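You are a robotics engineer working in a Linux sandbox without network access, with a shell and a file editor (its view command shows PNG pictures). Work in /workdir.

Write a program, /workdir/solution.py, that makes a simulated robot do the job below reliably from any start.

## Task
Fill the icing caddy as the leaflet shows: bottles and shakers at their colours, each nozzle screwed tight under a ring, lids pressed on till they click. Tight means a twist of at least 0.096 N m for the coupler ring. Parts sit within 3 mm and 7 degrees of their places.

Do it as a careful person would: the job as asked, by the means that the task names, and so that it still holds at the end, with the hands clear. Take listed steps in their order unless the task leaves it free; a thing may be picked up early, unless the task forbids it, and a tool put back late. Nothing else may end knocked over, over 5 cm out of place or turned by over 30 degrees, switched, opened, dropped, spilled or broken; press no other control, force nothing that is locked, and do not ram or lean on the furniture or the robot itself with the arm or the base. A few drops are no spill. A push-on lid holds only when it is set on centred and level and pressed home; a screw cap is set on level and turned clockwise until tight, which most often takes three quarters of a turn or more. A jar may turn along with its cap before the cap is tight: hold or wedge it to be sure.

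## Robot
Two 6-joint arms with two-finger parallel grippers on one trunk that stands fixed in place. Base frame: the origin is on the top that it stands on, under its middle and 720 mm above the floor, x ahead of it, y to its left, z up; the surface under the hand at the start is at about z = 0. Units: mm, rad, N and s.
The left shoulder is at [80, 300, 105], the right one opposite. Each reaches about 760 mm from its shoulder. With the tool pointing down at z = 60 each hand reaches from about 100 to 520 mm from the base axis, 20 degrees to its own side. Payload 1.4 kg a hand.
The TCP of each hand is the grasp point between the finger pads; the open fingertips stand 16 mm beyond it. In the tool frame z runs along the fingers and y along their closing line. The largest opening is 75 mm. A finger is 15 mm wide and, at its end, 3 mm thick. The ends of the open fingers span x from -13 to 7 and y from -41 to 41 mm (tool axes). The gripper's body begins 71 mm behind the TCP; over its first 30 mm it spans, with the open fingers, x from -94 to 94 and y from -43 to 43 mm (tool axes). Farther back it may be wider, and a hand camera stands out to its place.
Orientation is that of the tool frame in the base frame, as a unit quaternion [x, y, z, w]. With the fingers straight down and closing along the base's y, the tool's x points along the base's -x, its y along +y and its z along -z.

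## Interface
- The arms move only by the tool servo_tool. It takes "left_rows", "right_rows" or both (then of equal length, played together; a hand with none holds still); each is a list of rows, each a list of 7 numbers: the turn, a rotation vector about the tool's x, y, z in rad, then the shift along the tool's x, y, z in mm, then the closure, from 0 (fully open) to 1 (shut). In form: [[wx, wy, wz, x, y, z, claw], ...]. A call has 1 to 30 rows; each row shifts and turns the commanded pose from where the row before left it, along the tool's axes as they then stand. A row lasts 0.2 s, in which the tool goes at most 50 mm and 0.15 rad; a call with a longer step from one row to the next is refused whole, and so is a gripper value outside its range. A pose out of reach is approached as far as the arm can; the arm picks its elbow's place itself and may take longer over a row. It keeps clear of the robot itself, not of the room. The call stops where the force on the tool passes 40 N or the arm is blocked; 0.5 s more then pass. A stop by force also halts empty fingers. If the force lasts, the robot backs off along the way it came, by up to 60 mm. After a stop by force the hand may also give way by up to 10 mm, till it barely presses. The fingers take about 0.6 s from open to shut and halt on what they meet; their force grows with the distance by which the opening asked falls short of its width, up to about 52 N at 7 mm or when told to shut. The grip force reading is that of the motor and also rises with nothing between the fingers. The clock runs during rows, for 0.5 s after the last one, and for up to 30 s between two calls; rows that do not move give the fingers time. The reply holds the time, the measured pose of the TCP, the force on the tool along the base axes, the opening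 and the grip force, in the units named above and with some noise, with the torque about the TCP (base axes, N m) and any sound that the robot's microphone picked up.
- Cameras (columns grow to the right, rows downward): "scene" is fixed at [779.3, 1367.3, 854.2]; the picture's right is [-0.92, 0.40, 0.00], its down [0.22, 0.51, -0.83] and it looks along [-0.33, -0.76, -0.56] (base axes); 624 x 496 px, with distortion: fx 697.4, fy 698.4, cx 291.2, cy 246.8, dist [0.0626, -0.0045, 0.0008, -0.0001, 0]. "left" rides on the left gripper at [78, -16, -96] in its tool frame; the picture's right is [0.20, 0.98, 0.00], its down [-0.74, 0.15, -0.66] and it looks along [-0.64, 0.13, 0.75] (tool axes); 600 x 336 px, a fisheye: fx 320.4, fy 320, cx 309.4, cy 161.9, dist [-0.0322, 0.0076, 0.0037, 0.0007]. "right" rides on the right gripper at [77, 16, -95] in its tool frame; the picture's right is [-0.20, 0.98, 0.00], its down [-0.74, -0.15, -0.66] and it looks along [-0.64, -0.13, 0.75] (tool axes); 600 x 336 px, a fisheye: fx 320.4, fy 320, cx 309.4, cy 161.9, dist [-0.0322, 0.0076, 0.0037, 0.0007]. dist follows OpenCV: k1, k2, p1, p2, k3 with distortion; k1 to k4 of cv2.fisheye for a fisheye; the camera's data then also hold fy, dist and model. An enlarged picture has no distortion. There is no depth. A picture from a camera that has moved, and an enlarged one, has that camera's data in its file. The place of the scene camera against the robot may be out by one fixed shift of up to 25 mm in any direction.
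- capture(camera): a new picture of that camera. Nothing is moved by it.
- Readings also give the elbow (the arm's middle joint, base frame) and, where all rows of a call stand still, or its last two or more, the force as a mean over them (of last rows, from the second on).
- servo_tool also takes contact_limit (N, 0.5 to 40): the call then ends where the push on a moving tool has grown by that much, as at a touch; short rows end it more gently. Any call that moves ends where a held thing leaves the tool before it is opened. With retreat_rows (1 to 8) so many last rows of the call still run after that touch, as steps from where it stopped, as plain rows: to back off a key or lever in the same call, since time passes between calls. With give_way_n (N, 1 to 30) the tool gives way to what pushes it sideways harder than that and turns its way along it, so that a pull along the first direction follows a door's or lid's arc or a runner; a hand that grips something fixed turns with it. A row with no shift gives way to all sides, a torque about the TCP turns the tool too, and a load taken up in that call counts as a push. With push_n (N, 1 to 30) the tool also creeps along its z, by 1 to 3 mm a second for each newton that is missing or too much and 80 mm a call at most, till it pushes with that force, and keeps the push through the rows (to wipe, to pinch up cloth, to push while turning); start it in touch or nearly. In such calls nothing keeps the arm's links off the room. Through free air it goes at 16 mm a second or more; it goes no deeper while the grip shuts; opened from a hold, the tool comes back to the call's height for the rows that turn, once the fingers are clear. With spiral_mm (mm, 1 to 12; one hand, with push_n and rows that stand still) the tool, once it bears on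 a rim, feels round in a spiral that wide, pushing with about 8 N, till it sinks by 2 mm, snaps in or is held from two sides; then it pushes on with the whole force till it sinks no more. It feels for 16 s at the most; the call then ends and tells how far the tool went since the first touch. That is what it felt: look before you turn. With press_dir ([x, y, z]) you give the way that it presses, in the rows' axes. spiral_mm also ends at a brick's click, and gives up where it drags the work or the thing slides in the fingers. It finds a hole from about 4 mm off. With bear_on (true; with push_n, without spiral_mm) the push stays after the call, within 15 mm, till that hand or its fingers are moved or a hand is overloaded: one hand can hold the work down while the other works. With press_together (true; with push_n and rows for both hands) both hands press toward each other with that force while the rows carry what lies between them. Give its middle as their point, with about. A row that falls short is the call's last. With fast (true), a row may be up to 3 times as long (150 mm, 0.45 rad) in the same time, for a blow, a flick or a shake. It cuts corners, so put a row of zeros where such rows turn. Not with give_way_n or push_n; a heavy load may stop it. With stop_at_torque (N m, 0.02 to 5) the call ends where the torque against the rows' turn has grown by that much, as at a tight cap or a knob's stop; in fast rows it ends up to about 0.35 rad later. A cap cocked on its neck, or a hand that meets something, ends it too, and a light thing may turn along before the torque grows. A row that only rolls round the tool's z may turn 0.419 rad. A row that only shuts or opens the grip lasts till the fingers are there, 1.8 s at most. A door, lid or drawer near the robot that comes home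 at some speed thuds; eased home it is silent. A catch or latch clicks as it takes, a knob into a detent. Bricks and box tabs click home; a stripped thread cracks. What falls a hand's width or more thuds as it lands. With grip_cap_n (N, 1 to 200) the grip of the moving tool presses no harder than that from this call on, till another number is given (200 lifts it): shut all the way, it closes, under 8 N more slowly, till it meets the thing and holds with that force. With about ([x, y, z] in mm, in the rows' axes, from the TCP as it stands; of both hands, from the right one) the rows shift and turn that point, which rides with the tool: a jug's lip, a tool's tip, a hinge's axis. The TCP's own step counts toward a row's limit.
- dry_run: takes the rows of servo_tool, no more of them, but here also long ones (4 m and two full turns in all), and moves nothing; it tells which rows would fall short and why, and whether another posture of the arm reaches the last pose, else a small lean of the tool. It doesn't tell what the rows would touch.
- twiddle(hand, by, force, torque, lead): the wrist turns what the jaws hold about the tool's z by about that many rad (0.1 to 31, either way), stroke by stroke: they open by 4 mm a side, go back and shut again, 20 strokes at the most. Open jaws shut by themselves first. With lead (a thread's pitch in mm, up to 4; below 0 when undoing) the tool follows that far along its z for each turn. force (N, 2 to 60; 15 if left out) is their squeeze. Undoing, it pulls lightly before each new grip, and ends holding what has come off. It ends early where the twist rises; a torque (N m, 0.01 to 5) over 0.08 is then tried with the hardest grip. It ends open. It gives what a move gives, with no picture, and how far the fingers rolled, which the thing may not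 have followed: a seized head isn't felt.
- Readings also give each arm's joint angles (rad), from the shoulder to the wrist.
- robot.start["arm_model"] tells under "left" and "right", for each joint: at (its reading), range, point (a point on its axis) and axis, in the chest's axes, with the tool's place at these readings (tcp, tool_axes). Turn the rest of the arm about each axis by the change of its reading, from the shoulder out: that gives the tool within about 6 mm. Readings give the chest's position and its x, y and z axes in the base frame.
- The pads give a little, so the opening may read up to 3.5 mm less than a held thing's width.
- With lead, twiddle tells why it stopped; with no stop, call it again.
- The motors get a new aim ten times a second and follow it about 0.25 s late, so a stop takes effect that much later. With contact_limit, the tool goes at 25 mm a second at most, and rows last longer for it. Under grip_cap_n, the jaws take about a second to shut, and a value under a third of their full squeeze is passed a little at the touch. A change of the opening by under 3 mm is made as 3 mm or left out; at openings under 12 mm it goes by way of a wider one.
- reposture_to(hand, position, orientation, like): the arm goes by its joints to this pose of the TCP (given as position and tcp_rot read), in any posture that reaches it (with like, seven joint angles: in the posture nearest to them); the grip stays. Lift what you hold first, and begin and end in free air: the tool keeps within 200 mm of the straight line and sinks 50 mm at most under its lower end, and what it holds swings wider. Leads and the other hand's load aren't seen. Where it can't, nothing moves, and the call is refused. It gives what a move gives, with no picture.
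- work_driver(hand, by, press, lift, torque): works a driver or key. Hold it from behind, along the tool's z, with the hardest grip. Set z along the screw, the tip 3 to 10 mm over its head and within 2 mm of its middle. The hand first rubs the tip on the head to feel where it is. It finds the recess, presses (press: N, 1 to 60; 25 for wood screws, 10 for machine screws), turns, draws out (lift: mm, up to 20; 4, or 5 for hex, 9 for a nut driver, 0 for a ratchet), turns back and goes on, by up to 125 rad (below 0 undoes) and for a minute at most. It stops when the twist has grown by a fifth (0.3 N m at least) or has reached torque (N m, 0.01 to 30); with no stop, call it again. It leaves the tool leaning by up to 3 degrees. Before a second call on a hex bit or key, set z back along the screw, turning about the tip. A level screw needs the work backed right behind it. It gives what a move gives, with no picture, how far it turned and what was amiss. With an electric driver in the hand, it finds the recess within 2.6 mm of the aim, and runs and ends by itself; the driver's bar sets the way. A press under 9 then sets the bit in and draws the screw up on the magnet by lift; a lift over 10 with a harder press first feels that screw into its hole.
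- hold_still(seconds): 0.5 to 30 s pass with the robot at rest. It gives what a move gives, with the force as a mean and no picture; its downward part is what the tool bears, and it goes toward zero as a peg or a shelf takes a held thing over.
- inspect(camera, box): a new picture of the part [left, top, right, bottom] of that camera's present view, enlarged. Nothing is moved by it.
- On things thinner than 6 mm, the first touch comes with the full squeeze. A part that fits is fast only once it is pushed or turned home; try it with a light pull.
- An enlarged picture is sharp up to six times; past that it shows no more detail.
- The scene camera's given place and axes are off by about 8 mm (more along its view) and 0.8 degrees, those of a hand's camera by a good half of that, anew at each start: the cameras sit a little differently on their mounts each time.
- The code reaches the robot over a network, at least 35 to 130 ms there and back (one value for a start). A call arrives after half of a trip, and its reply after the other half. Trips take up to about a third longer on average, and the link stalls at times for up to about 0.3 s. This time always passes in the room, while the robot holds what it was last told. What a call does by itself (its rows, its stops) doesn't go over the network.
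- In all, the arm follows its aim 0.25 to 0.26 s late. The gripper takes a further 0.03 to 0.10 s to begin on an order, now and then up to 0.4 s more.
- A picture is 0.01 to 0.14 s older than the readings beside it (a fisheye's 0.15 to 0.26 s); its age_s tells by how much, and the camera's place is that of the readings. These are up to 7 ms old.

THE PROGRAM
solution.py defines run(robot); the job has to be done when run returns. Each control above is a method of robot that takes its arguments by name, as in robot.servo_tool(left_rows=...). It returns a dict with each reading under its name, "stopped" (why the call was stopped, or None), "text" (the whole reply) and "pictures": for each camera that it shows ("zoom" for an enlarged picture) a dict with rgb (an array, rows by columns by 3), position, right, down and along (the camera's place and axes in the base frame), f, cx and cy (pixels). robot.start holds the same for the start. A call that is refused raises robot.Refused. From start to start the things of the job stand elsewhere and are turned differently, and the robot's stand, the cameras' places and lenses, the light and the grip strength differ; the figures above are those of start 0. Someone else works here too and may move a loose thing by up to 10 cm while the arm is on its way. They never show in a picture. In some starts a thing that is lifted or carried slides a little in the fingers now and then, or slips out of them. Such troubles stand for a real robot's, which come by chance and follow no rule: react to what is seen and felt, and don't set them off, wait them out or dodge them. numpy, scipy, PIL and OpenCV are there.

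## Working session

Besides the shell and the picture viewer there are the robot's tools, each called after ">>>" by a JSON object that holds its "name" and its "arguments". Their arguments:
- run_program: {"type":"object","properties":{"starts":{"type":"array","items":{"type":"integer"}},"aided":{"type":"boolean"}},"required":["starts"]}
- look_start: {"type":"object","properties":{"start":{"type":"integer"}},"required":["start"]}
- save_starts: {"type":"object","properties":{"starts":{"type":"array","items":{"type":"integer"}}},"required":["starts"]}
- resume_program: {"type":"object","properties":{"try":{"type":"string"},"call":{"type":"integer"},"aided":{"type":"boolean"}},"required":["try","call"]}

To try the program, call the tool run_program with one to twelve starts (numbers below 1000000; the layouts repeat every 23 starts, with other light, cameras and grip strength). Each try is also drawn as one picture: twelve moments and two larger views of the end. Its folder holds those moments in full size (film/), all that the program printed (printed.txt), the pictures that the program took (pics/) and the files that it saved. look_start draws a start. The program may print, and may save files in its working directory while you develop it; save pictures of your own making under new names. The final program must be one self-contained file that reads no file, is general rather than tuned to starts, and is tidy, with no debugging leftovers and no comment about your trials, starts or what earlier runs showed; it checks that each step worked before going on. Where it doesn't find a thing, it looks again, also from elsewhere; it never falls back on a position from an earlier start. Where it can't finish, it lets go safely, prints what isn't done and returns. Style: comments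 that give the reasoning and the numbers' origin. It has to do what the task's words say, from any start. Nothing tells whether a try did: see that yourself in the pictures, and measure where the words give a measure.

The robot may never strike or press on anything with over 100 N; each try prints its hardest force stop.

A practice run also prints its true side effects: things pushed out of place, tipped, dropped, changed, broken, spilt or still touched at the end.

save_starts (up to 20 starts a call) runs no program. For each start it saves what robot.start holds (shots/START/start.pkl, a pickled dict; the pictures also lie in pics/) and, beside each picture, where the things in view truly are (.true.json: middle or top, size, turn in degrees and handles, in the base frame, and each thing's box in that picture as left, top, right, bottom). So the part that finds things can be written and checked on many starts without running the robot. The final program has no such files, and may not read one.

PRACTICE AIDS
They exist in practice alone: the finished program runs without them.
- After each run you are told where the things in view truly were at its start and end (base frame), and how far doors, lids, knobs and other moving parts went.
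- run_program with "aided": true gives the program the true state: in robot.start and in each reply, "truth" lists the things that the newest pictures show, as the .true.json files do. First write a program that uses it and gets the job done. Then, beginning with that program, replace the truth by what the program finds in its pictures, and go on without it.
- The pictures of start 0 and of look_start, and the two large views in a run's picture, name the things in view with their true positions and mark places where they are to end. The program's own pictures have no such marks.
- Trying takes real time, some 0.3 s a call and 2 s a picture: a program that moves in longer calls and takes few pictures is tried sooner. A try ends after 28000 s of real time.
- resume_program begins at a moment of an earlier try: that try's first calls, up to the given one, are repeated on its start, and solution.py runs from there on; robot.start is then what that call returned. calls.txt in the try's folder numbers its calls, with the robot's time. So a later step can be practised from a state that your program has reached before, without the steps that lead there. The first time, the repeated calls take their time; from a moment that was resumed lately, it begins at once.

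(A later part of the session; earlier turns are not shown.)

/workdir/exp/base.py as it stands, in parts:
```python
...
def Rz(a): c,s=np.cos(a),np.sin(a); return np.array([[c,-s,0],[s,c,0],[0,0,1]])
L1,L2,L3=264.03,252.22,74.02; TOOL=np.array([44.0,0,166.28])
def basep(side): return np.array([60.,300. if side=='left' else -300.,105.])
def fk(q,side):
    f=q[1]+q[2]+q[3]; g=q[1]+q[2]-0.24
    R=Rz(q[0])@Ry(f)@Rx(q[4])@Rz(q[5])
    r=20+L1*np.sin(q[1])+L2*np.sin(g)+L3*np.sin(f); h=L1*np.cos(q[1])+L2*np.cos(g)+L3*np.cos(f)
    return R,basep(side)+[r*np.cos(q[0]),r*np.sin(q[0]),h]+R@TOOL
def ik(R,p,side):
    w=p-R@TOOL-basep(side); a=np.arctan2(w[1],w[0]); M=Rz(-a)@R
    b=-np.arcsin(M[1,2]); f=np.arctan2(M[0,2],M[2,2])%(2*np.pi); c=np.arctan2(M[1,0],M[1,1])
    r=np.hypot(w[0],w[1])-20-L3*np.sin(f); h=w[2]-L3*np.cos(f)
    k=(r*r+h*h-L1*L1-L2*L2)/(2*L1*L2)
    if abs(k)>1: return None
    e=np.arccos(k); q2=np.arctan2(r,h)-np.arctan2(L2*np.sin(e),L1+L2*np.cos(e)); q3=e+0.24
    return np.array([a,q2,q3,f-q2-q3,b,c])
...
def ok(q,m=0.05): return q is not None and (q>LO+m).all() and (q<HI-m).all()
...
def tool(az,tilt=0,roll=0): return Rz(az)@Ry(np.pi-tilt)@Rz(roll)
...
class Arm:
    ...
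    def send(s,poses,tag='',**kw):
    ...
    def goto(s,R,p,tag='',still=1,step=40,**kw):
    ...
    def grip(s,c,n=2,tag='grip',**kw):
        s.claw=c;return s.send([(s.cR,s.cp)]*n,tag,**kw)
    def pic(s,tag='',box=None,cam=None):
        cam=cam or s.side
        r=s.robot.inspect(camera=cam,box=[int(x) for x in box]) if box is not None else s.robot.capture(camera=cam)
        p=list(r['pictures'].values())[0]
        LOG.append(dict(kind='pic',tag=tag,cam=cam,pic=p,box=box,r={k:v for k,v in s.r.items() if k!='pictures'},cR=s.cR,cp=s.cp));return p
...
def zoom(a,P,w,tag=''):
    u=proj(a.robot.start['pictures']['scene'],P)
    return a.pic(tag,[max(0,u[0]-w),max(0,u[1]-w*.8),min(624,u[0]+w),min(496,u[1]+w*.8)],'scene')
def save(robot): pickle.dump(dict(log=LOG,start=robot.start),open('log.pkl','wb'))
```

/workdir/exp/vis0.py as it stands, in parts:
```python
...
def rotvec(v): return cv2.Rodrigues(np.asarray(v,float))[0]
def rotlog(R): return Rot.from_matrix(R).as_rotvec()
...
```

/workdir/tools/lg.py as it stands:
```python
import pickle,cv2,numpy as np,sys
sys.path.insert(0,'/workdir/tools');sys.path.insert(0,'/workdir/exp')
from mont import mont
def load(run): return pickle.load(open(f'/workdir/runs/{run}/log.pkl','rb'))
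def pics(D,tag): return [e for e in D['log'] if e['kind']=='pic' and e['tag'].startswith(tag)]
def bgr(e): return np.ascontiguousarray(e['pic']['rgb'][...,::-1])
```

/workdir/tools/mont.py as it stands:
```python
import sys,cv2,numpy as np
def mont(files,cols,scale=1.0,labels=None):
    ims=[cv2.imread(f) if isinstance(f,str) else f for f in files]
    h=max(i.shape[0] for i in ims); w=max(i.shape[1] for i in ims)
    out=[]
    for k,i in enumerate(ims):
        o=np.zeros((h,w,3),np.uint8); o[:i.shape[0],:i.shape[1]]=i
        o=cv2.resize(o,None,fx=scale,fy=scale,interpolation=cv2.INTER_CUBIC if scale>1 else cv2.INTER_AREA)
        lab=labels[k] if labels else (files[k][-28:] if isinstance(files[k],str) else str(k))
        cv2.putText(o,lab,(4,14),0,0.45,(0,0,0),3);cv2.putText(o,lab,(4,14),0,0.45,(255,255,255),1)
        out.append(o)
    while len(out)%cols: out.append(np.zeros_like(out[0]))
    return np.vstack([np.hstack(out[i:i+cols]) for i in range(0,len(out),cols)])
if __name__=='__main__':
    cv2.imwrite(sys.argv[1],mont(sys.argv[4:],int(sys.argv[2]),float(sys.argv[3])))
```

```bash
cd /workdir; cat > exp/a4.py <<'E'
import sys;sys.path.insert(0,'tools');sys.path.insert(0,'exp')
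from a1 import *
OUT=pickle.load(open('exp/a3.pkl','rb'))
def grav(q,side):
    # gravity torques (N m) about joints from rough point masses
    def U(q):
        f=q[1]+q[2]+q[3];g=q[1]+q[2]-.24;R,p=fk(q,side)
        e=L1*np.cos(q[1]);w=e+L2*np.cos(g);w5=w+L3*np.cos(f)
        return 9.81e-3*(1.47*e*.5+0.98*(e+(w-e)*.5)+.47*(w+(w5-w)*.8)+.4*w5+.5*((p+R@[-40,0,-95])[2]-105))
    return np.array([-(U(q+1e-4*x)-U(q))/1e-4 for x in np.eye(6)])
for run,O in OUT.items():
    res=O['res'];side=O['side'];print('=====',run)
    for j,r in enumerate(res): r['g']=grav(r['q'],side);r['dir']=np.sign(r['qc']-r['q']);r['mv']=np.tanh((r['q']-res[j-1]['q'])/.01) if j else np.zeros(6)
    def resid(x,mode,show=False):
        out=[];W=[]
        for r in res[1:27]:
            q=r['q']+x[:6]
            if 'g' in mode:q=q+x[16:22]*r['g']
            if 'b' in mode:q=q+x[22:28]*r['mv']
            if 's' in mode:q=q+x[28:34]*(r['q']-res[0]['q'])
            R,p=fk(q,side);Rc=R@O['MR']@rotvec(x[6:9]);pc=p+R@(O['Mp']+x[9:12])
            Rw=Rz(x[15]);tw=x[12:15]
            # true camera by caddy
            Rm=Rw@r['R'].T;pm=tw-Rm@r['t']
            tcp=(O['MR']@rotvec(x[6:9])).T@-(O['Mp']+x[9:12])
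            e=np.r_[np.degrees(rotlog(Rm@Rc.T)),(pm+Rm@tcp)-p];out.append(e)
        out=np.array(out)
        if show:return out
        return np.r_[(out/[.2,.2,.2,.7,.7,.7]).ravel(),x[:6]/.04,x[6:9]/.01,x[9:12]/4,(x[14]-30)/2,x[16:22]/.02,x[22:28]/.01,x[28:34]/.02]
    r=res[0];c=r['cam'];Rc=np.c_[c['right'],c['down'],c['along']];Rw=Rc@r['R'];x0=np.zeros(34);x0[12:15]=Rc@r['t']+c['position'];x0[15]=np.arctan2(Rw[1,0],Rw[0,0])
    for mode in('','g','b','gb','gbs'):
        x=least_squares(resid,x0,args=(mode,)).x;o=resid(x,mode,True)
        print(mode,'rms',o.std(0),'off',np.degrees(x[:6]),'mount',np.degrees(x[6:9]),x[9:12],'caddy',x[12:15],np.degrees(x[15]).round(2))
        print('    g',np.degrees(x[16:22]),'b',np.degrees(x[22:28]),'s',x[28:34]*100)
    if run.endswith('3'):
        o=resid(least_squares(resid,x0,args=('gb',)).x,'gb',True)
        for r,e in zip(res[1:14],o):print(e,r['g'],r['mv'],(r['qc']-r['q'])*1000)
E
python3 exp/a4.py
```

```text
===== 007_start3
 rms [0.35 0.47 0.77 1.69 1.05 0.87] off [-0.    0.25  1.39 -0.77 -2.52 -1.69] mount [0.04 0.13 0.08] [  3.82  -0.96 -21.32] caddy [372.76 144.81  37.62] -134.38
    g [0. 0. 0. 0. 0. 0.] b [0. 0. 0. 0. 0. 0.] s [0. 0. 0. 0. 0. 0.]
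g rms [0.29 0.29 0.77 1.48 0.93 0.83] off [-0.   -0.22  1.53 -0.14 -2.43 -1.7 ] mount [0.12 0.24 0.15] [  4.23  -1.22 -10.77] caddy [372.87 145.13  31.38] -134.34
    g [-0.    0.04 -0.19  2.82  2.47  0.77] b [0. 0. 0. 0. 0. 0.] s [0. 0. 0. 0. 0. 0.]
b rms [0.2  0.22 0.24 1.27 0.7  0.92] off [-0.    0.88 -1.06  1.09 -2.41 -1.62] mount [0.06 0.28 0.12] [  4.2   -0.94 -10.84] caddy [376.64 143.51  34.47] -134.43
    g [ 0.  0. -0. -0. -0. -0.] b [-0.17  0.07  0.26 -0.3  -0.26 -0.66] s [0. 0. 0. 0. 0. 0.]
gb rms [0.19 0.21 0.24 1.19 0.71 0.85] off [-0.    0.08 -0.08  0.93 -2.39 -1.66] mount [0.07 0.29 0.14] [ 4.29 -1.03 -8.21] caddy [374.98 144.49  32.31] -134.4
    g [ 0.    0.05 -0.12  1.48  0.81  0.07] b [-0.16  0.01  0.16 -0.22 -0.27 -0.67] s [0. 0. 0. 0. 0. 0.]
gbs rms [0.17 0.19 0.23 0.9  0.58 0.68] off [-0.   -0.15 -0.18  1.72 -2.39 -1.6 ] mount [0.05 0.3  0.14] [ 4.7  -0.86 -3.97] caddy [375.3  144.29  30.98] -134.44
    g [ 0.    0.11 -0.32  1.31  0.48 -0.02] b [-0.19  0.    0.08 -0.22 -0.26 -0.59] s [ 1.38  0.95  2.9   0.58 -0.81 -0.34]
[ 0.16  0.33 -0.42  0.08 -0.35 -0.65] [-0.    5.94  4.81  0.29  0.06 -0.  ] [-1. -1.  1. -1. -1.  1.] [  0.95 -35.98 -15.24  18.02 -10.88  21.25]
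[ 0.11  0.03 -0.04  1.33  0.45  0.58] [-0.    7.88  4.58  0.   -0.   -0.  ] [ 1.  1. -1.  1.  1. -1.] [  8.77  17.95 -60.98  57.64  19.72 -10.96]
[-0.2  -0.08  0.26  1.13  0.11 -0.82] [-0.    6.29  4.67  0.15  0.02 -0.  ] [-1.   -1.    1.   -1.    0.07  1.  ] [ -4.53 -29.24 -26.89  30.05   5.77  17.32]
[-0.3  -0.56 -0.35  2.34 -0.27 -0.86] [-0.    6.21  4.57 -0.03  0.02  0.  ] [-0.81  0.23 -1.    1.    0.27  1.  ] [ -7.29 -17.04 -61.81  61.6   16.27  13.93]
[-0.13  0.02 -0.12 -0.02  0.4   0.53] [-0.    6.87  4.69  0.1  -0.02  0.  ] [-0.31  1.   -0.63 -1.    1.   -1.  ] [ -6.89  14.86 -61.97  26.14  17.58 -16.43]
[ 0.41  0.28  0.2  -1.02  0.33  0.35] [-0.    7.02  4.6   0.01  0.01 -0.  ] [-1.    1.   -1.    1.   -0.99  1.  ] [ -5.5   13.25 -55.38  54.34 -14.72  19.68]
[ 0.34  0.08 -0.43 -1.12  1.19 -1.45] [-0.    3.35  5.02  0.43 -0.04 -0.01] [ 1.   -1.    1.   -1.    1.    0.75] [  8.23 -14.11 -25.04  19.23  22.67  -2.2 ]
[ 0.07 -0.03 -0.25 -0.11  0.48 -0.19] [-0.    7.37  4.58 -0.   -0.01  0.  ] [-1.  1. -1.  1. -1. -1.] [ -7.48  11.23 -54.62  53.71 -13.8  -13.67]
[-0.12 -0.15 -0.26  0.01 -0.8   1.64] [-0.    4.66  4.9   0.3   0.03  0.  ] [ 0.57 -1.    1.   -1.   -1.   -1.  ] [  8.76  -7.18 -38.53  28.57 -12.49 -13.33]
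[ 0.28  0.13  0.02  0.3   0.85 -0.41] [-0.    7.25  4.58 -0.   -0.01 -0.  ] [ 1.  1. -1.  1.  1.  1.] [ 12.35  11.44 -65.54  65.51  19.14  18.19]
[-0.21  0.02  0.49 -1.36  0.56  0.77] [-0.    4.5   4.84  0.26 -0.01 -0.  ] [-1.   -1.    1.    0.63  1.    1.  ] [ -3.86 -10.02 -37.02  29.49  16.6   15.99]
[-0.19 -0.11  0.4   2.39 -0.42 -0.04] [-0.    8.23  4.6  -0.    0.01 -0.  ] [-0.79  1.   -1.    1.   -1.   -1.  ] [ -8.08   7.12 -55.68  55.93 -12.82 -14.84]
[-0.01 -0.25 -0.18  0.9  -0.87  0.27] [-0.    4.95  4.98  0.4  -0.01  0.  ] [-1.   -1.    1.   -1.    0.19 -1.  ] [ -4.1  -24.68 -26.48  22.85   1.75 -12.28]
===== 007_start8
 rms [0.34 0.74 0.79 2.03 1.41 0.92] off [-0.    0.2   1.89 -0.67 -1.55  0.09] mount [-0.25 -0.32 -0.21] [  3.85  -1.61 -22.83] caddy [367.42 214.86  37.73] -134.57
    g [0. 0. 0. 0. 0. 0.] b [0. 0. 0. 0. 0. 0.] s [0. 0. 0. 0. 0. 0.]
g rms [0.32 0.45 0.8  1.49 1.01 0.91] off [-0.   -1.16 -1.78 -0.07 -1.49 -0.17] mount [-0.18 -0.18 -0.13] [  4.15  -1.69 -10.2 ] caddy [368.19 215.06  30.06] -134.26
    g [-0.    0.16  0.59  3.21  3.08  1.31] b [0. 0. 0. 0. 0. 0.] s [0. 0. 0. 0. 0. 0.]
b rms [0.2  0.37 0.28 1.51 0.85 0.94] off [ 0.    0.6   0.21  0.68 -1.44  0.12] mount [-0.3  -0.19 -0.1 ] [  4.3   -1.5  -13.26] caddy [370.33 214.79  33.32] -134.52
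    g [ 0.  0.  0.  0.  0. -0.] b [-0.15  0.02  0.14 -0.5  -0.29 -0.74] s [0. 0. 0. 0. 0. 0.]
gb rms [0.19 0.32 0.28 1.16 0.74 0.92] off [ 0.   -0.78 -0.32  0.49 -1.45 -0.06] mount [-0.26 -0.16 -0.1 ] [ 4.35 -1.53 -9.09] caddy [368.99 215.15  30.34] -134.32
    g [-0.    0.15  0.16  2.38  0.75  0.01] b [-0.12 -0.04  0.15 -0.2  -0.32 -0.76] s [0. 0. 0. 0. 0. 0.]
gbs rms [0.19 0.28 0.28 1.12 0.68 0.65] off [-0.   -0.6  -1.07  1.72 -1.45 -0.06] mount [-0.27 -0.16 -0.12] [ 4.65 -1.52 -4.71] caddy [370.47 214.64  30.89] -134.39
    g [-0.    0.16 -0.05  1.02  0.23  0.11] b [-0.17 -0.03  0.13 -0.25 -0.31 -0.79] s [ 1.77  0.7   1.98 -1.65  0.11 -0.08]
===== 007_start2
 rms [0.26 0.25 0.53 1.15 1.02 0.79] off [ 0.    0.01 -0.17  0.42 -1.05  1.26] mount [0.02 0.1  0.04] [-4.09  2.4  -6.19] caddy [ 314.25 -484.19   41.09] -89.65
    g [0. 0. 0. 0. 0. 0.] b [0. 0. 0. 0. 0. 0.] s [0. 0. 0. 0. 0. 0.]
g rms [0.21 0.22 0.53 0.99 0.82 0.76] off [ 0.   -0.49 -2.23  0.49 -1.08  1.34] mount [0.04 0.05 0.02] [-4.13  2.48  0.35] caddy [ 314.7  -484.33   35.57] -89.74
    g [ 0.    0.07  0.4   1.28 -0.22  0.74] b [0. 0. 0. 0. 0. 0.] s [0. 0. 0. 0. 0. 0.]
b rms [0.16 0.17 0.16 0.9  0.62 0.82] off [ 0.    0.4  -0.82  0.74 -1.15  1.27] mount [-0.01  0.02 -0.06] [-4.19  2.45 -1.52] caddy [ 316.35 -484.91   37.36] -89.7
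    g [-0. -0. -0.  0.  0. -0.] b [-0.14  0.08  0.19 -0.17 -0.07 -0.47] s [0. 0. 0. 0. 0. 0.]
gb rms [0.16 0.16 0.17 0.85 0.53 0.8 ] off [ 0.   -0.1  -2.34  0.68 -1.15  1.28] mount [ 0.01  0.03 -0.05] [-4.15  2.47  0.94] caddy [ 316.02 -484.75   35.07] -89.72
    g [-0.    0.06  0.34  0.61 -0.53  0.15] b [-0.12  0.04  0.14 -0.12 -0.1  -0.48] s [0. 0. 0. 0. 0. 0.]
gbs rms [0.16 0.14 0.17 0.59 0.41 0.51] off [-0.   -0.07 -1.42  0.84 -1.19  1.27] mount [ 0.02 -0.03 -0.07] [-3.93  2.09  3.94] caddy [ 317.51 -485.9    32.01] -89.75
    g [-0.    0.13  0.    0.37 -0.58  0.1 ] b [-0.15 -0.03  0.04 -0.15 -0.11 -0.45] s [ 0.91  0.6   3.33  1.42  0.2  -0.14]
```

```bash
cd /workdir; python3 - <<'E'
import sys;sys.path.insert(0,'tools');sys.path.insert(0,'exp')
from a1 import *
np.set_printoptions(precision=1)
OUT=pickle.load(open('exp/a3.pkl','rb'))
O=OUT['007_start3'];res=O['res'];r0=res[26]
tcp=O['MR'].T@-O['Mp']
def true(r):
    Rm=Rz(np.radians(-134.4))@r['R'].T;return -Rm@r['t']+Rm@tcp,Rm
az=r0['q'][0];B=Rz(az).T
for r in res[26:]:
    p,R=true(r);p0,R0=true(r0)
    print('cmd',B@(r['e']['cp']-r0['e']['cp']),'read',B@(r['pt']-r0['pt']),'true',B@(p-p0),'rot',np.degrees(B@rotlog(R@R0.T)),'qc-q',(r['qc']-r['q'])*1000,'F',r['e']['r']['left_wrist_force'])
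O=OUT['007_start2'];res=O['res']
for r in res[:12]: print(r['q'],(r['qc']-r['q'])*1000,r['e']['cp']-r['pt'])
E
```

```text
cmd [0. 0. 0.] read [0. 0. 0.] true [0. 0. 0.] rot [0. 0. 0.] qc-q [ -3.7  16.5 -75.7  72.  -10.2 -12.1] F [-1.7, 1.0, 0.3]
cmd [0. 4. 0.] read [0.4 0.6 1.6] true [-1.7 -0.7  1.8] rot [0.4 0.4 1. ] qc-q [  6.7  16.2 -68.8  66.1  -7.1   5. ] F [-2.0, 0.9, -0.5]
cmd [0. 8. 0.] read [0.6 2.  2. ] true [-1.3 -0.6  2.4] rot [0.5 0.3 1. ] qc-q [ 13.7  16.5 -67.7  65.4  -7.2  14.6] F [-1.6, 1.1, -0.7]
cmd [ 0. 12.  0.] read [0.7 5.9 2.3] true [-1.2  2.6  2.9] rot [0.5 0.3 1. ] qc-q [ 14.4  16.8 -66.7  64.4  -6.8  14.5] F [-2.1, -0.1, -0.2]
cmd [0. 8. 0.] read [0.9 5.  2.7] true [-1.3  3.   3. ] rot [0.5 0.4 0.9] qc-q [  5.6  15.9 -63.9  62.6  -6.9   3.9] F [-2.2, 0.7, -0.1]
cmd [0. 4. 0.] read [0.8 3.4 2.6] true [-1.2  3.   3.1] rot [0.5 0.4 0.9] qc-q [ -1.1  16.  -64.4  63.   -7.   -5.7] F [-1.6, 1.0, -0.1]
cmd [0. 0. 0.] read [1.1 0.5 2.6] true [-1.   0.6  3. ] rot [0.5 0.3 1.1] qc-q [ -4.1  14.8 -62.9  62.8  -7.   -7.3] F [-1.0, 0.9, -0.7]
cmd [ 4. -0.  0.] read [4.4 0.1 1.8] true [ 2.3 -0.4  2.7] rot [0.5 0.3 1.1] qc-q [ -3.   17.  -69.   66.1  -6.8  -5.8] F [-2.1, 1.8, -1.4]
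cmd [ 8. -0.  0.] read [ 8.8 -0.7  2.6] true [ 6.7 -0.7  3.3] rot [0.5 0.3 1. ] qc-q [ -0.7  16.8 -65.9  64.   -6.7  -4.1] F [-1.3, 1.1, -2.0]
cmd [12. -0.  0.] read [11.9 -0.9  2.7] true [10.4 -1.4  3.2] rot [0.5 0.3 1. ] qc-q [  0.1  19.8 -69.8  63.9  -6.5  -3.2] F [-0.9, 1.0, -1.7]
cmd [ 8. -0.  0.] read [12.  -0.8  2.9] true [10.5 -1.5  3.2] rot [0.5 0.3 1. ] qc-q [ -0.2   4.4 -48.1  58.8  -6.4  -3.7] F [-1.1, -0.1, -0.2]
cmd [ 4. -0.  0.] read [11.6 -1.   2.6] true [10.1 -1.5  2.9] rot [0.5 0.4 1. ] qc-q [  0.4 -10.8 -29.1  53.9  -6.3  -3.4] F [1.3, 0.6, 0.2]
cmd [0. 0. 0.] read [ 5.8 -1.  -1.6] true [ 4.5 -1.6 -1.6] rot [0.5 1.7 1. ] qc-q [  0.6 -25.3 -30.7  48.7  -6.1  -3.2] F [2.0, -1.2, 1.5]
cmd [0. 0. 4.] read [ 5.  -1.1 -1.3] true [ 4.  -1.7 -1.9] rot [0.5 1.7 0.9] qc-q [  0.8 -24.9 -46.4  61.5  -6.   -3.2] F [1.5, -0.8, -0.1]
cmd [0. 0. 8.] read [ 3.1 -1.  -0.8] true [ 2.1 -1.8 -1.3] rot [0.5 2.2 0.9] qc-q [  0.7 -24.9 -61.8  69.   -6.1  -3.8] F [0.1, 0.3, -0.1]
cmd [ 0.  0. 12.] read [-0.3 -1.2  0.9] true [-0.9 -1.8  0.2] rot [0.5 2.8 0.9] qc-q [  1.3 -23.2 -75.7  68.2  -6.2  -3.2] F [0.2, 0.1, -2.2]
cmd [0. 0. 8.] read [-0.1 -1.3  1. ] true [-1.7 -1.8  0.7] rot [0.6 2.9 0.9] qc-q [  1.5 -23.2 -59.1  52.8  -6.1  -3.1] F [0.6, 0.2, -0.8]
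cmd [0. 0. 4.] read [ 0.4 -1.   0.9] true [-1.7 -1.9  0.8] rot [0.6 2.9 0.9] qc-q [  0.9 -22.3 -44.2  39.9  -5.9  -3.7] F [1.4, -0.6, 0.2]
cmd [0. 0. 0.] read [ 2.4 -1.4  0.1] true [-0.8 -2.   0.7] rot [0.6 2.7 0.9] qc-q [  1.9 -22.  -30.4  34.4  -6.   -3.3] F [1.5, -0.7, 0.2]
[-0.5  0.3  1.6  1.2 -0.   0. ] [   1.7  -21.3 -118.   125.     4.2   13.8] [ 0.9 -0.  36.1]
[-0.5  0.4  1.6  1.3 -0.  -0. ] [  -1.2   17.4 -157.9  152.5   -9.2   -9.7] [ 4.4 -1.6 34.2]
[-0.6  0.2  1.7  1.2 -0.   0. ] [  -4.4  -13.6 -115.3  125.4    2.7   16.7] [-1.3 -0.3 33. ]
[-0.5  0.3  1.6  1.2 -0.   0. ] [   6.7   14.8 -149.4  148.7    4.1  -10.7] [ 1.   0.5 33.3]
[-0.3  0.4  1.6  1.2 -0.  -0.7] [   4.6   13.  -138.7  115.3    4.8  -19.3] [ 8.9 -2.9 29.9]
[-0.4  0.3  1.5  1.3 -0.   0.5] [  -3.9  -14.3 -159.9  148.5    8.7   17.2] [ 1.1 -2.7 43.9]
[-0.5  0.2  1.7  1.3 -0.  -0.7] [  -6.9   -9.7 -125.9  141.1    2.8  -18.9] [-5.6 -0.6 34.8]
[-0.4  0.3  1.6  1.2 -0.  -1.3] [   2.    10.1 -137.8  113.3    1.6  -18. ] [ 9.8 -4.2 30.9]
[-0.5  0.4  1.4  1.3 -0.   0.5] [  -3.3   25.4 -157.6  144.1    5.    19.9] [ 2.2 -2.5 30.8]
[-0.5 -0.2  1.9  1.1  0.1 -0.2] [  -3.4    3.5 -116.9  109.6   18.2  -13.6] [-3.9 -2.8 29. ]
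[-0.5  0.3  1.6  1.3  0.  -0.2] [   3.     5.5 -143.7  144.8   -8.7  -16.8] [-0.3  2.  34.6]
[-0.7  0.2  1.8  1.1 -0.   0.5] [  -3.5  -23.4 -114.5  122.9   -9.3   20.1] [ 1.5  0.3 35.8]
```

```bash
cd /workdir
cat > exp/e2.py <<'E'
def run(robot):
    sc=robot.start['pictures']['scene'];T=robot.start['truth']
    side='right' if sc['position'][1]<-500 else 'left'
    a=Arm(robot,side); b=basep(side)
    a.send([(a.cR,a.cp)]*2,'still')
    def hp(P):
        from_=a.pic('full');d=np.array(P)-from_['position'];x=np.array([d@from_['right'],d@from_['down'],d@from_['along']]);r=np.hypot(*x[:2]);t=np.arctan2(r,x[2])
        return x[:2]/r*t*320+[309.4,161.9],np.linalg.norm(d)
    # up and in
    R,p=fk(a.q+[0,-.2,.1,-.1,0,0],side);a.goto(R,p,'up')
    done={}
    for t in T:
        key=(t['name'],t['tilt']>45);P=np.array(t['centre']);r=np.hypot(*(P-b)[:2])
        if done.get(key,0)>=1 or r<190 or (r>470 and t['tilt']<45 and side=='right') or r>600 or (side=='right' and P[1]>-100): continue
        done[key]=1;az=np.arctan2(*(P-b)[1::-1])
        for tilts,d in((np.arange(0,1,.1),45),(np.arange(.55,1,.1),55)):
            for tilt in tilts:
                R=tool(az,tilt,0);p=P-R@np.array([-12,0,d+t['size'][2]/2])
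                if ok(ik(R,p,side)) and (p+R@[78,0,-96])[2]>(110 if r>450 else 65): break
            else: continue
            hi=p.copy();hi[2]=max(p[2],135)
            if ok(ik(R,hi,side)):a.goto(R,hi,'hi')
            a.goto(R,p,'lo');u,dist=hp(P);w=(max(t['size'])*.6+16)*320/dist
            a.pic('obj '+t['name']+str(t['tilt']),[max(0,u[0]-w),max(0,u[1]-w),u[0]+w,min(336,u[1]+w)])
            if ok(ik(R,hi,side)):a.goto(R,hi,'hi')
    # gripper against the scene camera
    for k,(yv,c) in enumerate(((0,0),(1,0),(0,1))):
        p=b+np.array([300,-40 if side=='left' else -100,50.]);v=(p-sc['position']);v/=np.linalg.norm(v)
        best=None
        for ang in np.arange(0,6.28,.1):
            for sg in(1,-1):
                n=np.cross(v,[0,0,1]);n/=np.linalg.norm(n);m=np.cross(v,n);z=np.cos(ang)*n+np.sin(ang)*m
                R=np.c_[np.cross(sg*v,z),sg*v,z] if yv==0 else np.c_[sg*v,np.cross(z,sg*v),z]
                if ok(ik(R,p,side),.1) and z[2]<-.5 and (p+R@[78,0,-96])[2]>110 and(best is None or z[2]<best[2,2]):best=R
        if best is None: print('none',k);continue
        a.claw=c;a.goto(best,p,'g',still=2);zoom(a,p+best@[-15,0,-85],72,'grip%d'%k)
    for c in (1,.75,.5,.25,0):
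        a.grip(c,1);a.pic('finger%g'%c,[130,60,500,336])
    a.claw=0;R=tool(-.4 if side=='left' else -.6);p=b+Rz(-.4 if side=='left' else -.6)@[290,0,25];a.goto(R,p,'home')
    for t in T[:16]:
        if t['name'] in('coupler ring','shaker lid','icing bottle'):zoom(a,t['centre'],52,'sc '+t['name'])
    save(robot)
E
cat exp/base.py exp/e2.py > solution.py
```

```text
(no output)
```

>>> {"name": "run_program", "arguments": {"starts": [3,2], "aided": true}}

```text
start 3: the program ran to its end; ended at 67 s after 82 calls; force stops 0; side effects: none; picture: runs/008_start3/film.png
truly, at the start (base frame, mm): sprinkle shaker middle [640.0, 554.0, 32.0], turned -113.0 degrees; icing bottle middle [564.0, 402.0, 49.0], turned -70.0 degrees; icing nozzle middle [435.0, 322.0, 22.0], turned 116.0 degrees; icing bottle middle [658.0, 339.0, 49.0], turned -135.0 degrees; icing nozzle middle [341.0, 246.0, 22.0], turned -51.0 degrees; icing bottle middle [670.0, 405.0, 49.0], turned -126.0 degrees; icing nozzle middle [257.0, 256.0, 22.0], turned 112.0 degrees; icing bottle middle [731.0, 433.0, 49.0], turned -58.0 degrees; icing nozzle middle [219.0, 234.0, 19.0], turned -137.0 degrees; sprinkle shaker middle [473.0, 618.0, 26.0], turned 64.0 degrees; sprinkle shaker middle [394.0, 464.0, 16.0], turned -136.0 degrees; coupler ring middle [209.0, 53.0, 14.0], turned -135.0 degrees; coupler ring middle [170.0, -6.0, 14.0], turned 34.0 degrees; coupler ring middle [139.0, 215.0, 8.0], turned -175.0 degrees; coupler ring middle [110.0, 53.0, 14.0], turned -135.0 degrees; shaker lid middle [258.0, 4.0, 13.0], turned -135.0 degrees
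truly, at the end (base frame, mm): sprinkle shaker middle [640.0, 554.0, 32.0], turned -113.0 degrees; icing bottle middle [564.0, 402.0, 49.0], turned -70.0 degrees; icing nozzle middle [435.0, 322.0, 22.0], turned 116.0 degrees; icing bottle middle [658.0, 339.0, 49.0], turned -135.0 degrees; icing nozzle middle [341.0, 246.0, 22.0], turned -51.0 degrees; icing bottle middle [670.0, 405.0, 49.0], turned -126.0 degrees; icing nozzle middle [257.0, 256.0, 22.0], turned 112.0 degrees; icing bottle middle [731.0, 433.0, 49.0], turned -58.0 degrees; icing nozzle middle [219.0, 234.0, 19.0], turned -137.0 degrees; sprinkle shaker middle [473.0, 618.0, 26.0], turned 64.0 degrees; sprinkle shaker middle [394.0, 464.0, 16.0], turned -136.0 degrees; coupler ring middle [209.0, 53.0, 14.0], turned -135.0 degrees; coupler ring middle [170.0, -6.0, 14.0], turned 34.0 degrees; coupler ring middle [139.0, 215.0, 8.0], turned -175.0 degrees; coupler ring middle [110.0, 53.0, 14.0], turned -135.0 degrees; shaker lid middle [258.0, 4.0, 13.0], turned -135.0 degrees

start 2: the program ran to its end; ended at 58 s after 69 calls; force stops 0; side effects: none; picture: runs/008_start2/film.png
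truly, at the start (base frame, mm): sprinkle shaker middle [164.0, -66.0, 32.0], turned 176.0 degrees; icing bottle middle [290.0, -145.0, 49.0], turned -90.0 degrees; icing nozzle middle [139.0, -336.0, 19.0], turned -51.0 degrees; icing bottle middle [394.0, -134.0, 49.0], turned -47.0 degrees; icing nozzle middle [138.0, -468.0, 19.0], turned -156.0 degrees; icing bottle middle [290.0, -60.0, 49.0], turned -90.0 degrees; icing nozzle middle [218.0, -524.0, 22.0], turned 13.0 degrees; icing bottle middle [362.0, -30.0, 49.0], turned -145.0 degrees; icing nozzle middle [111.0, -574.0, 8.0], turned -94.0 degrees; sprinkle shaker middle [229.0, -89.0, 32.0], turned -156.0 degrees; sprinkle shaker middle [182.0, -265.0, 32.0], turned 169.0 degrees; coupler ring middle [260.0, -665.0, 14.0], turned -90.0 degrees; coupler ring middle [260.0, -735.0, 14.0], turned -90.0 degrees; coupler ring middle [163.0, -662.0, 14.0], turned -94.0 degrees; coupler ring middle [45.0, -623.0, 8.0], turned 88.0 degrees; shaker lid middle [330.0, -665.0, 13.0], turned -90.0 degrees
truly, at the end (base frame, mm): sprinkle shaker middle [164.0, -66.0, 32.0], turned 176.0 degrees; icing bottle middle [290.0, -145.0, 49.0], turned -90.0 degrees; icing nozzle middle [139.0, -336.0, 19.0], turned -51.0 degrees; icing bottle middle [394.0, -134.0, 49.0], turned -47.0 degrees; icing nozzle middle [138.0, -468.0, 19.0], turned -156.0 degrees; icing bottle middle [290.0, -60.0, 49.0], turned -90.0 degrees; icing nozzle middle [218.0, -524.0, 22.0], turned 13.0 degrees; icing bottle middle [362.0, -30.0, 49.0], turned -145.0 degrees; icing nozzle middle [111.0, -574.0, 8.0], turned -94.0 degrees; sprinkle shaker middle [229.0, -89.0, 32.0], turned -156.0 degrees; sprinkle shaker middle [182.0, -265.0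, 32.0], turned 169.0 degrees; coupler ring middle [260.0, -665.0, 14.0], turned -90.0 degrees; coupler ring middle [260.0, -735.0, 14.0], turned -90.0 degrees; coupler ring middle [163.0, -662.0, 14.0], turned -94.0 degrees; coupler ring middle [45.0, -623.0, 8.0], turned 88.0 degrees; shaker lid middle [330.0, -665.0, 13.0], turned -90.0 degrees
```

```bash
cd /workdir; python3 - <<'E'
import sys;sys.path.insert(0,'tools')
from lg import *
E=pics(load('008_start3'),'obj')+pics(load('008_start2'),'obj')
print([(e['tag'],e['pic']['rgb'].shape,round(e['pic']['f'])) for e in E])
cv2.imwrite('v/a.png',mont([bgr(e) for e in E][:20],5,.62,[e['tag'] for e in E]))
E=pics(load('008_start3'),'grip')+pics(load('008_start2'),'grip')
cv2.imwrite('v/b.png',mont([bgr(e) for e in E],3,1,[e['tag'] for e in E]))
E
```

```text
[('obj icing bottle0', (600, 600, 3), 799), ('obj icing bottle0', (600, 600, 3), 821), ('obj icing nozzle0', (600, 600, 3), 1432), ('obj icing nozzle0', (600, 600, 3), 1509), ('obj sprinkle shaker0', (600, 600, 3), 1089), ('obj sprinkle shaker0', (600, 600, 3), 1140), ('obj sprinkle shaker90', (600, 600, 3), 1100), ('obj sprinkle shaker90', (600, 600, 3), 1139), ('obj coupler ring0', (600, 600, 3), 1380), ('obj coupler ring0', (600, 600, 3), 1424), ('obj shaker lid0', (600, 600, 3), 1363), ('obj shaker lid0', (600, 600, 3), 1424), ('obj icing bottle0', (600, 600, 3), 770), ('obj icing bottle0', (600, 600, 3), 843), ('obj icing nozzle0', (600, 600, 3), 1461), ('obj icing nozzle0', (600, 600, 3), 1507), ('obj icing nozzle105', (600, 600, 3), 1458), ('obj icing nozzle105', (600, 600, 3), 1506), ('obj coupler ring0', (600, 600, 3), 1334), ('obj coupler ring0', (600, 600, 3), 1402), ('obj shaker lid0', (600, 600, 3), 1339)]
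```

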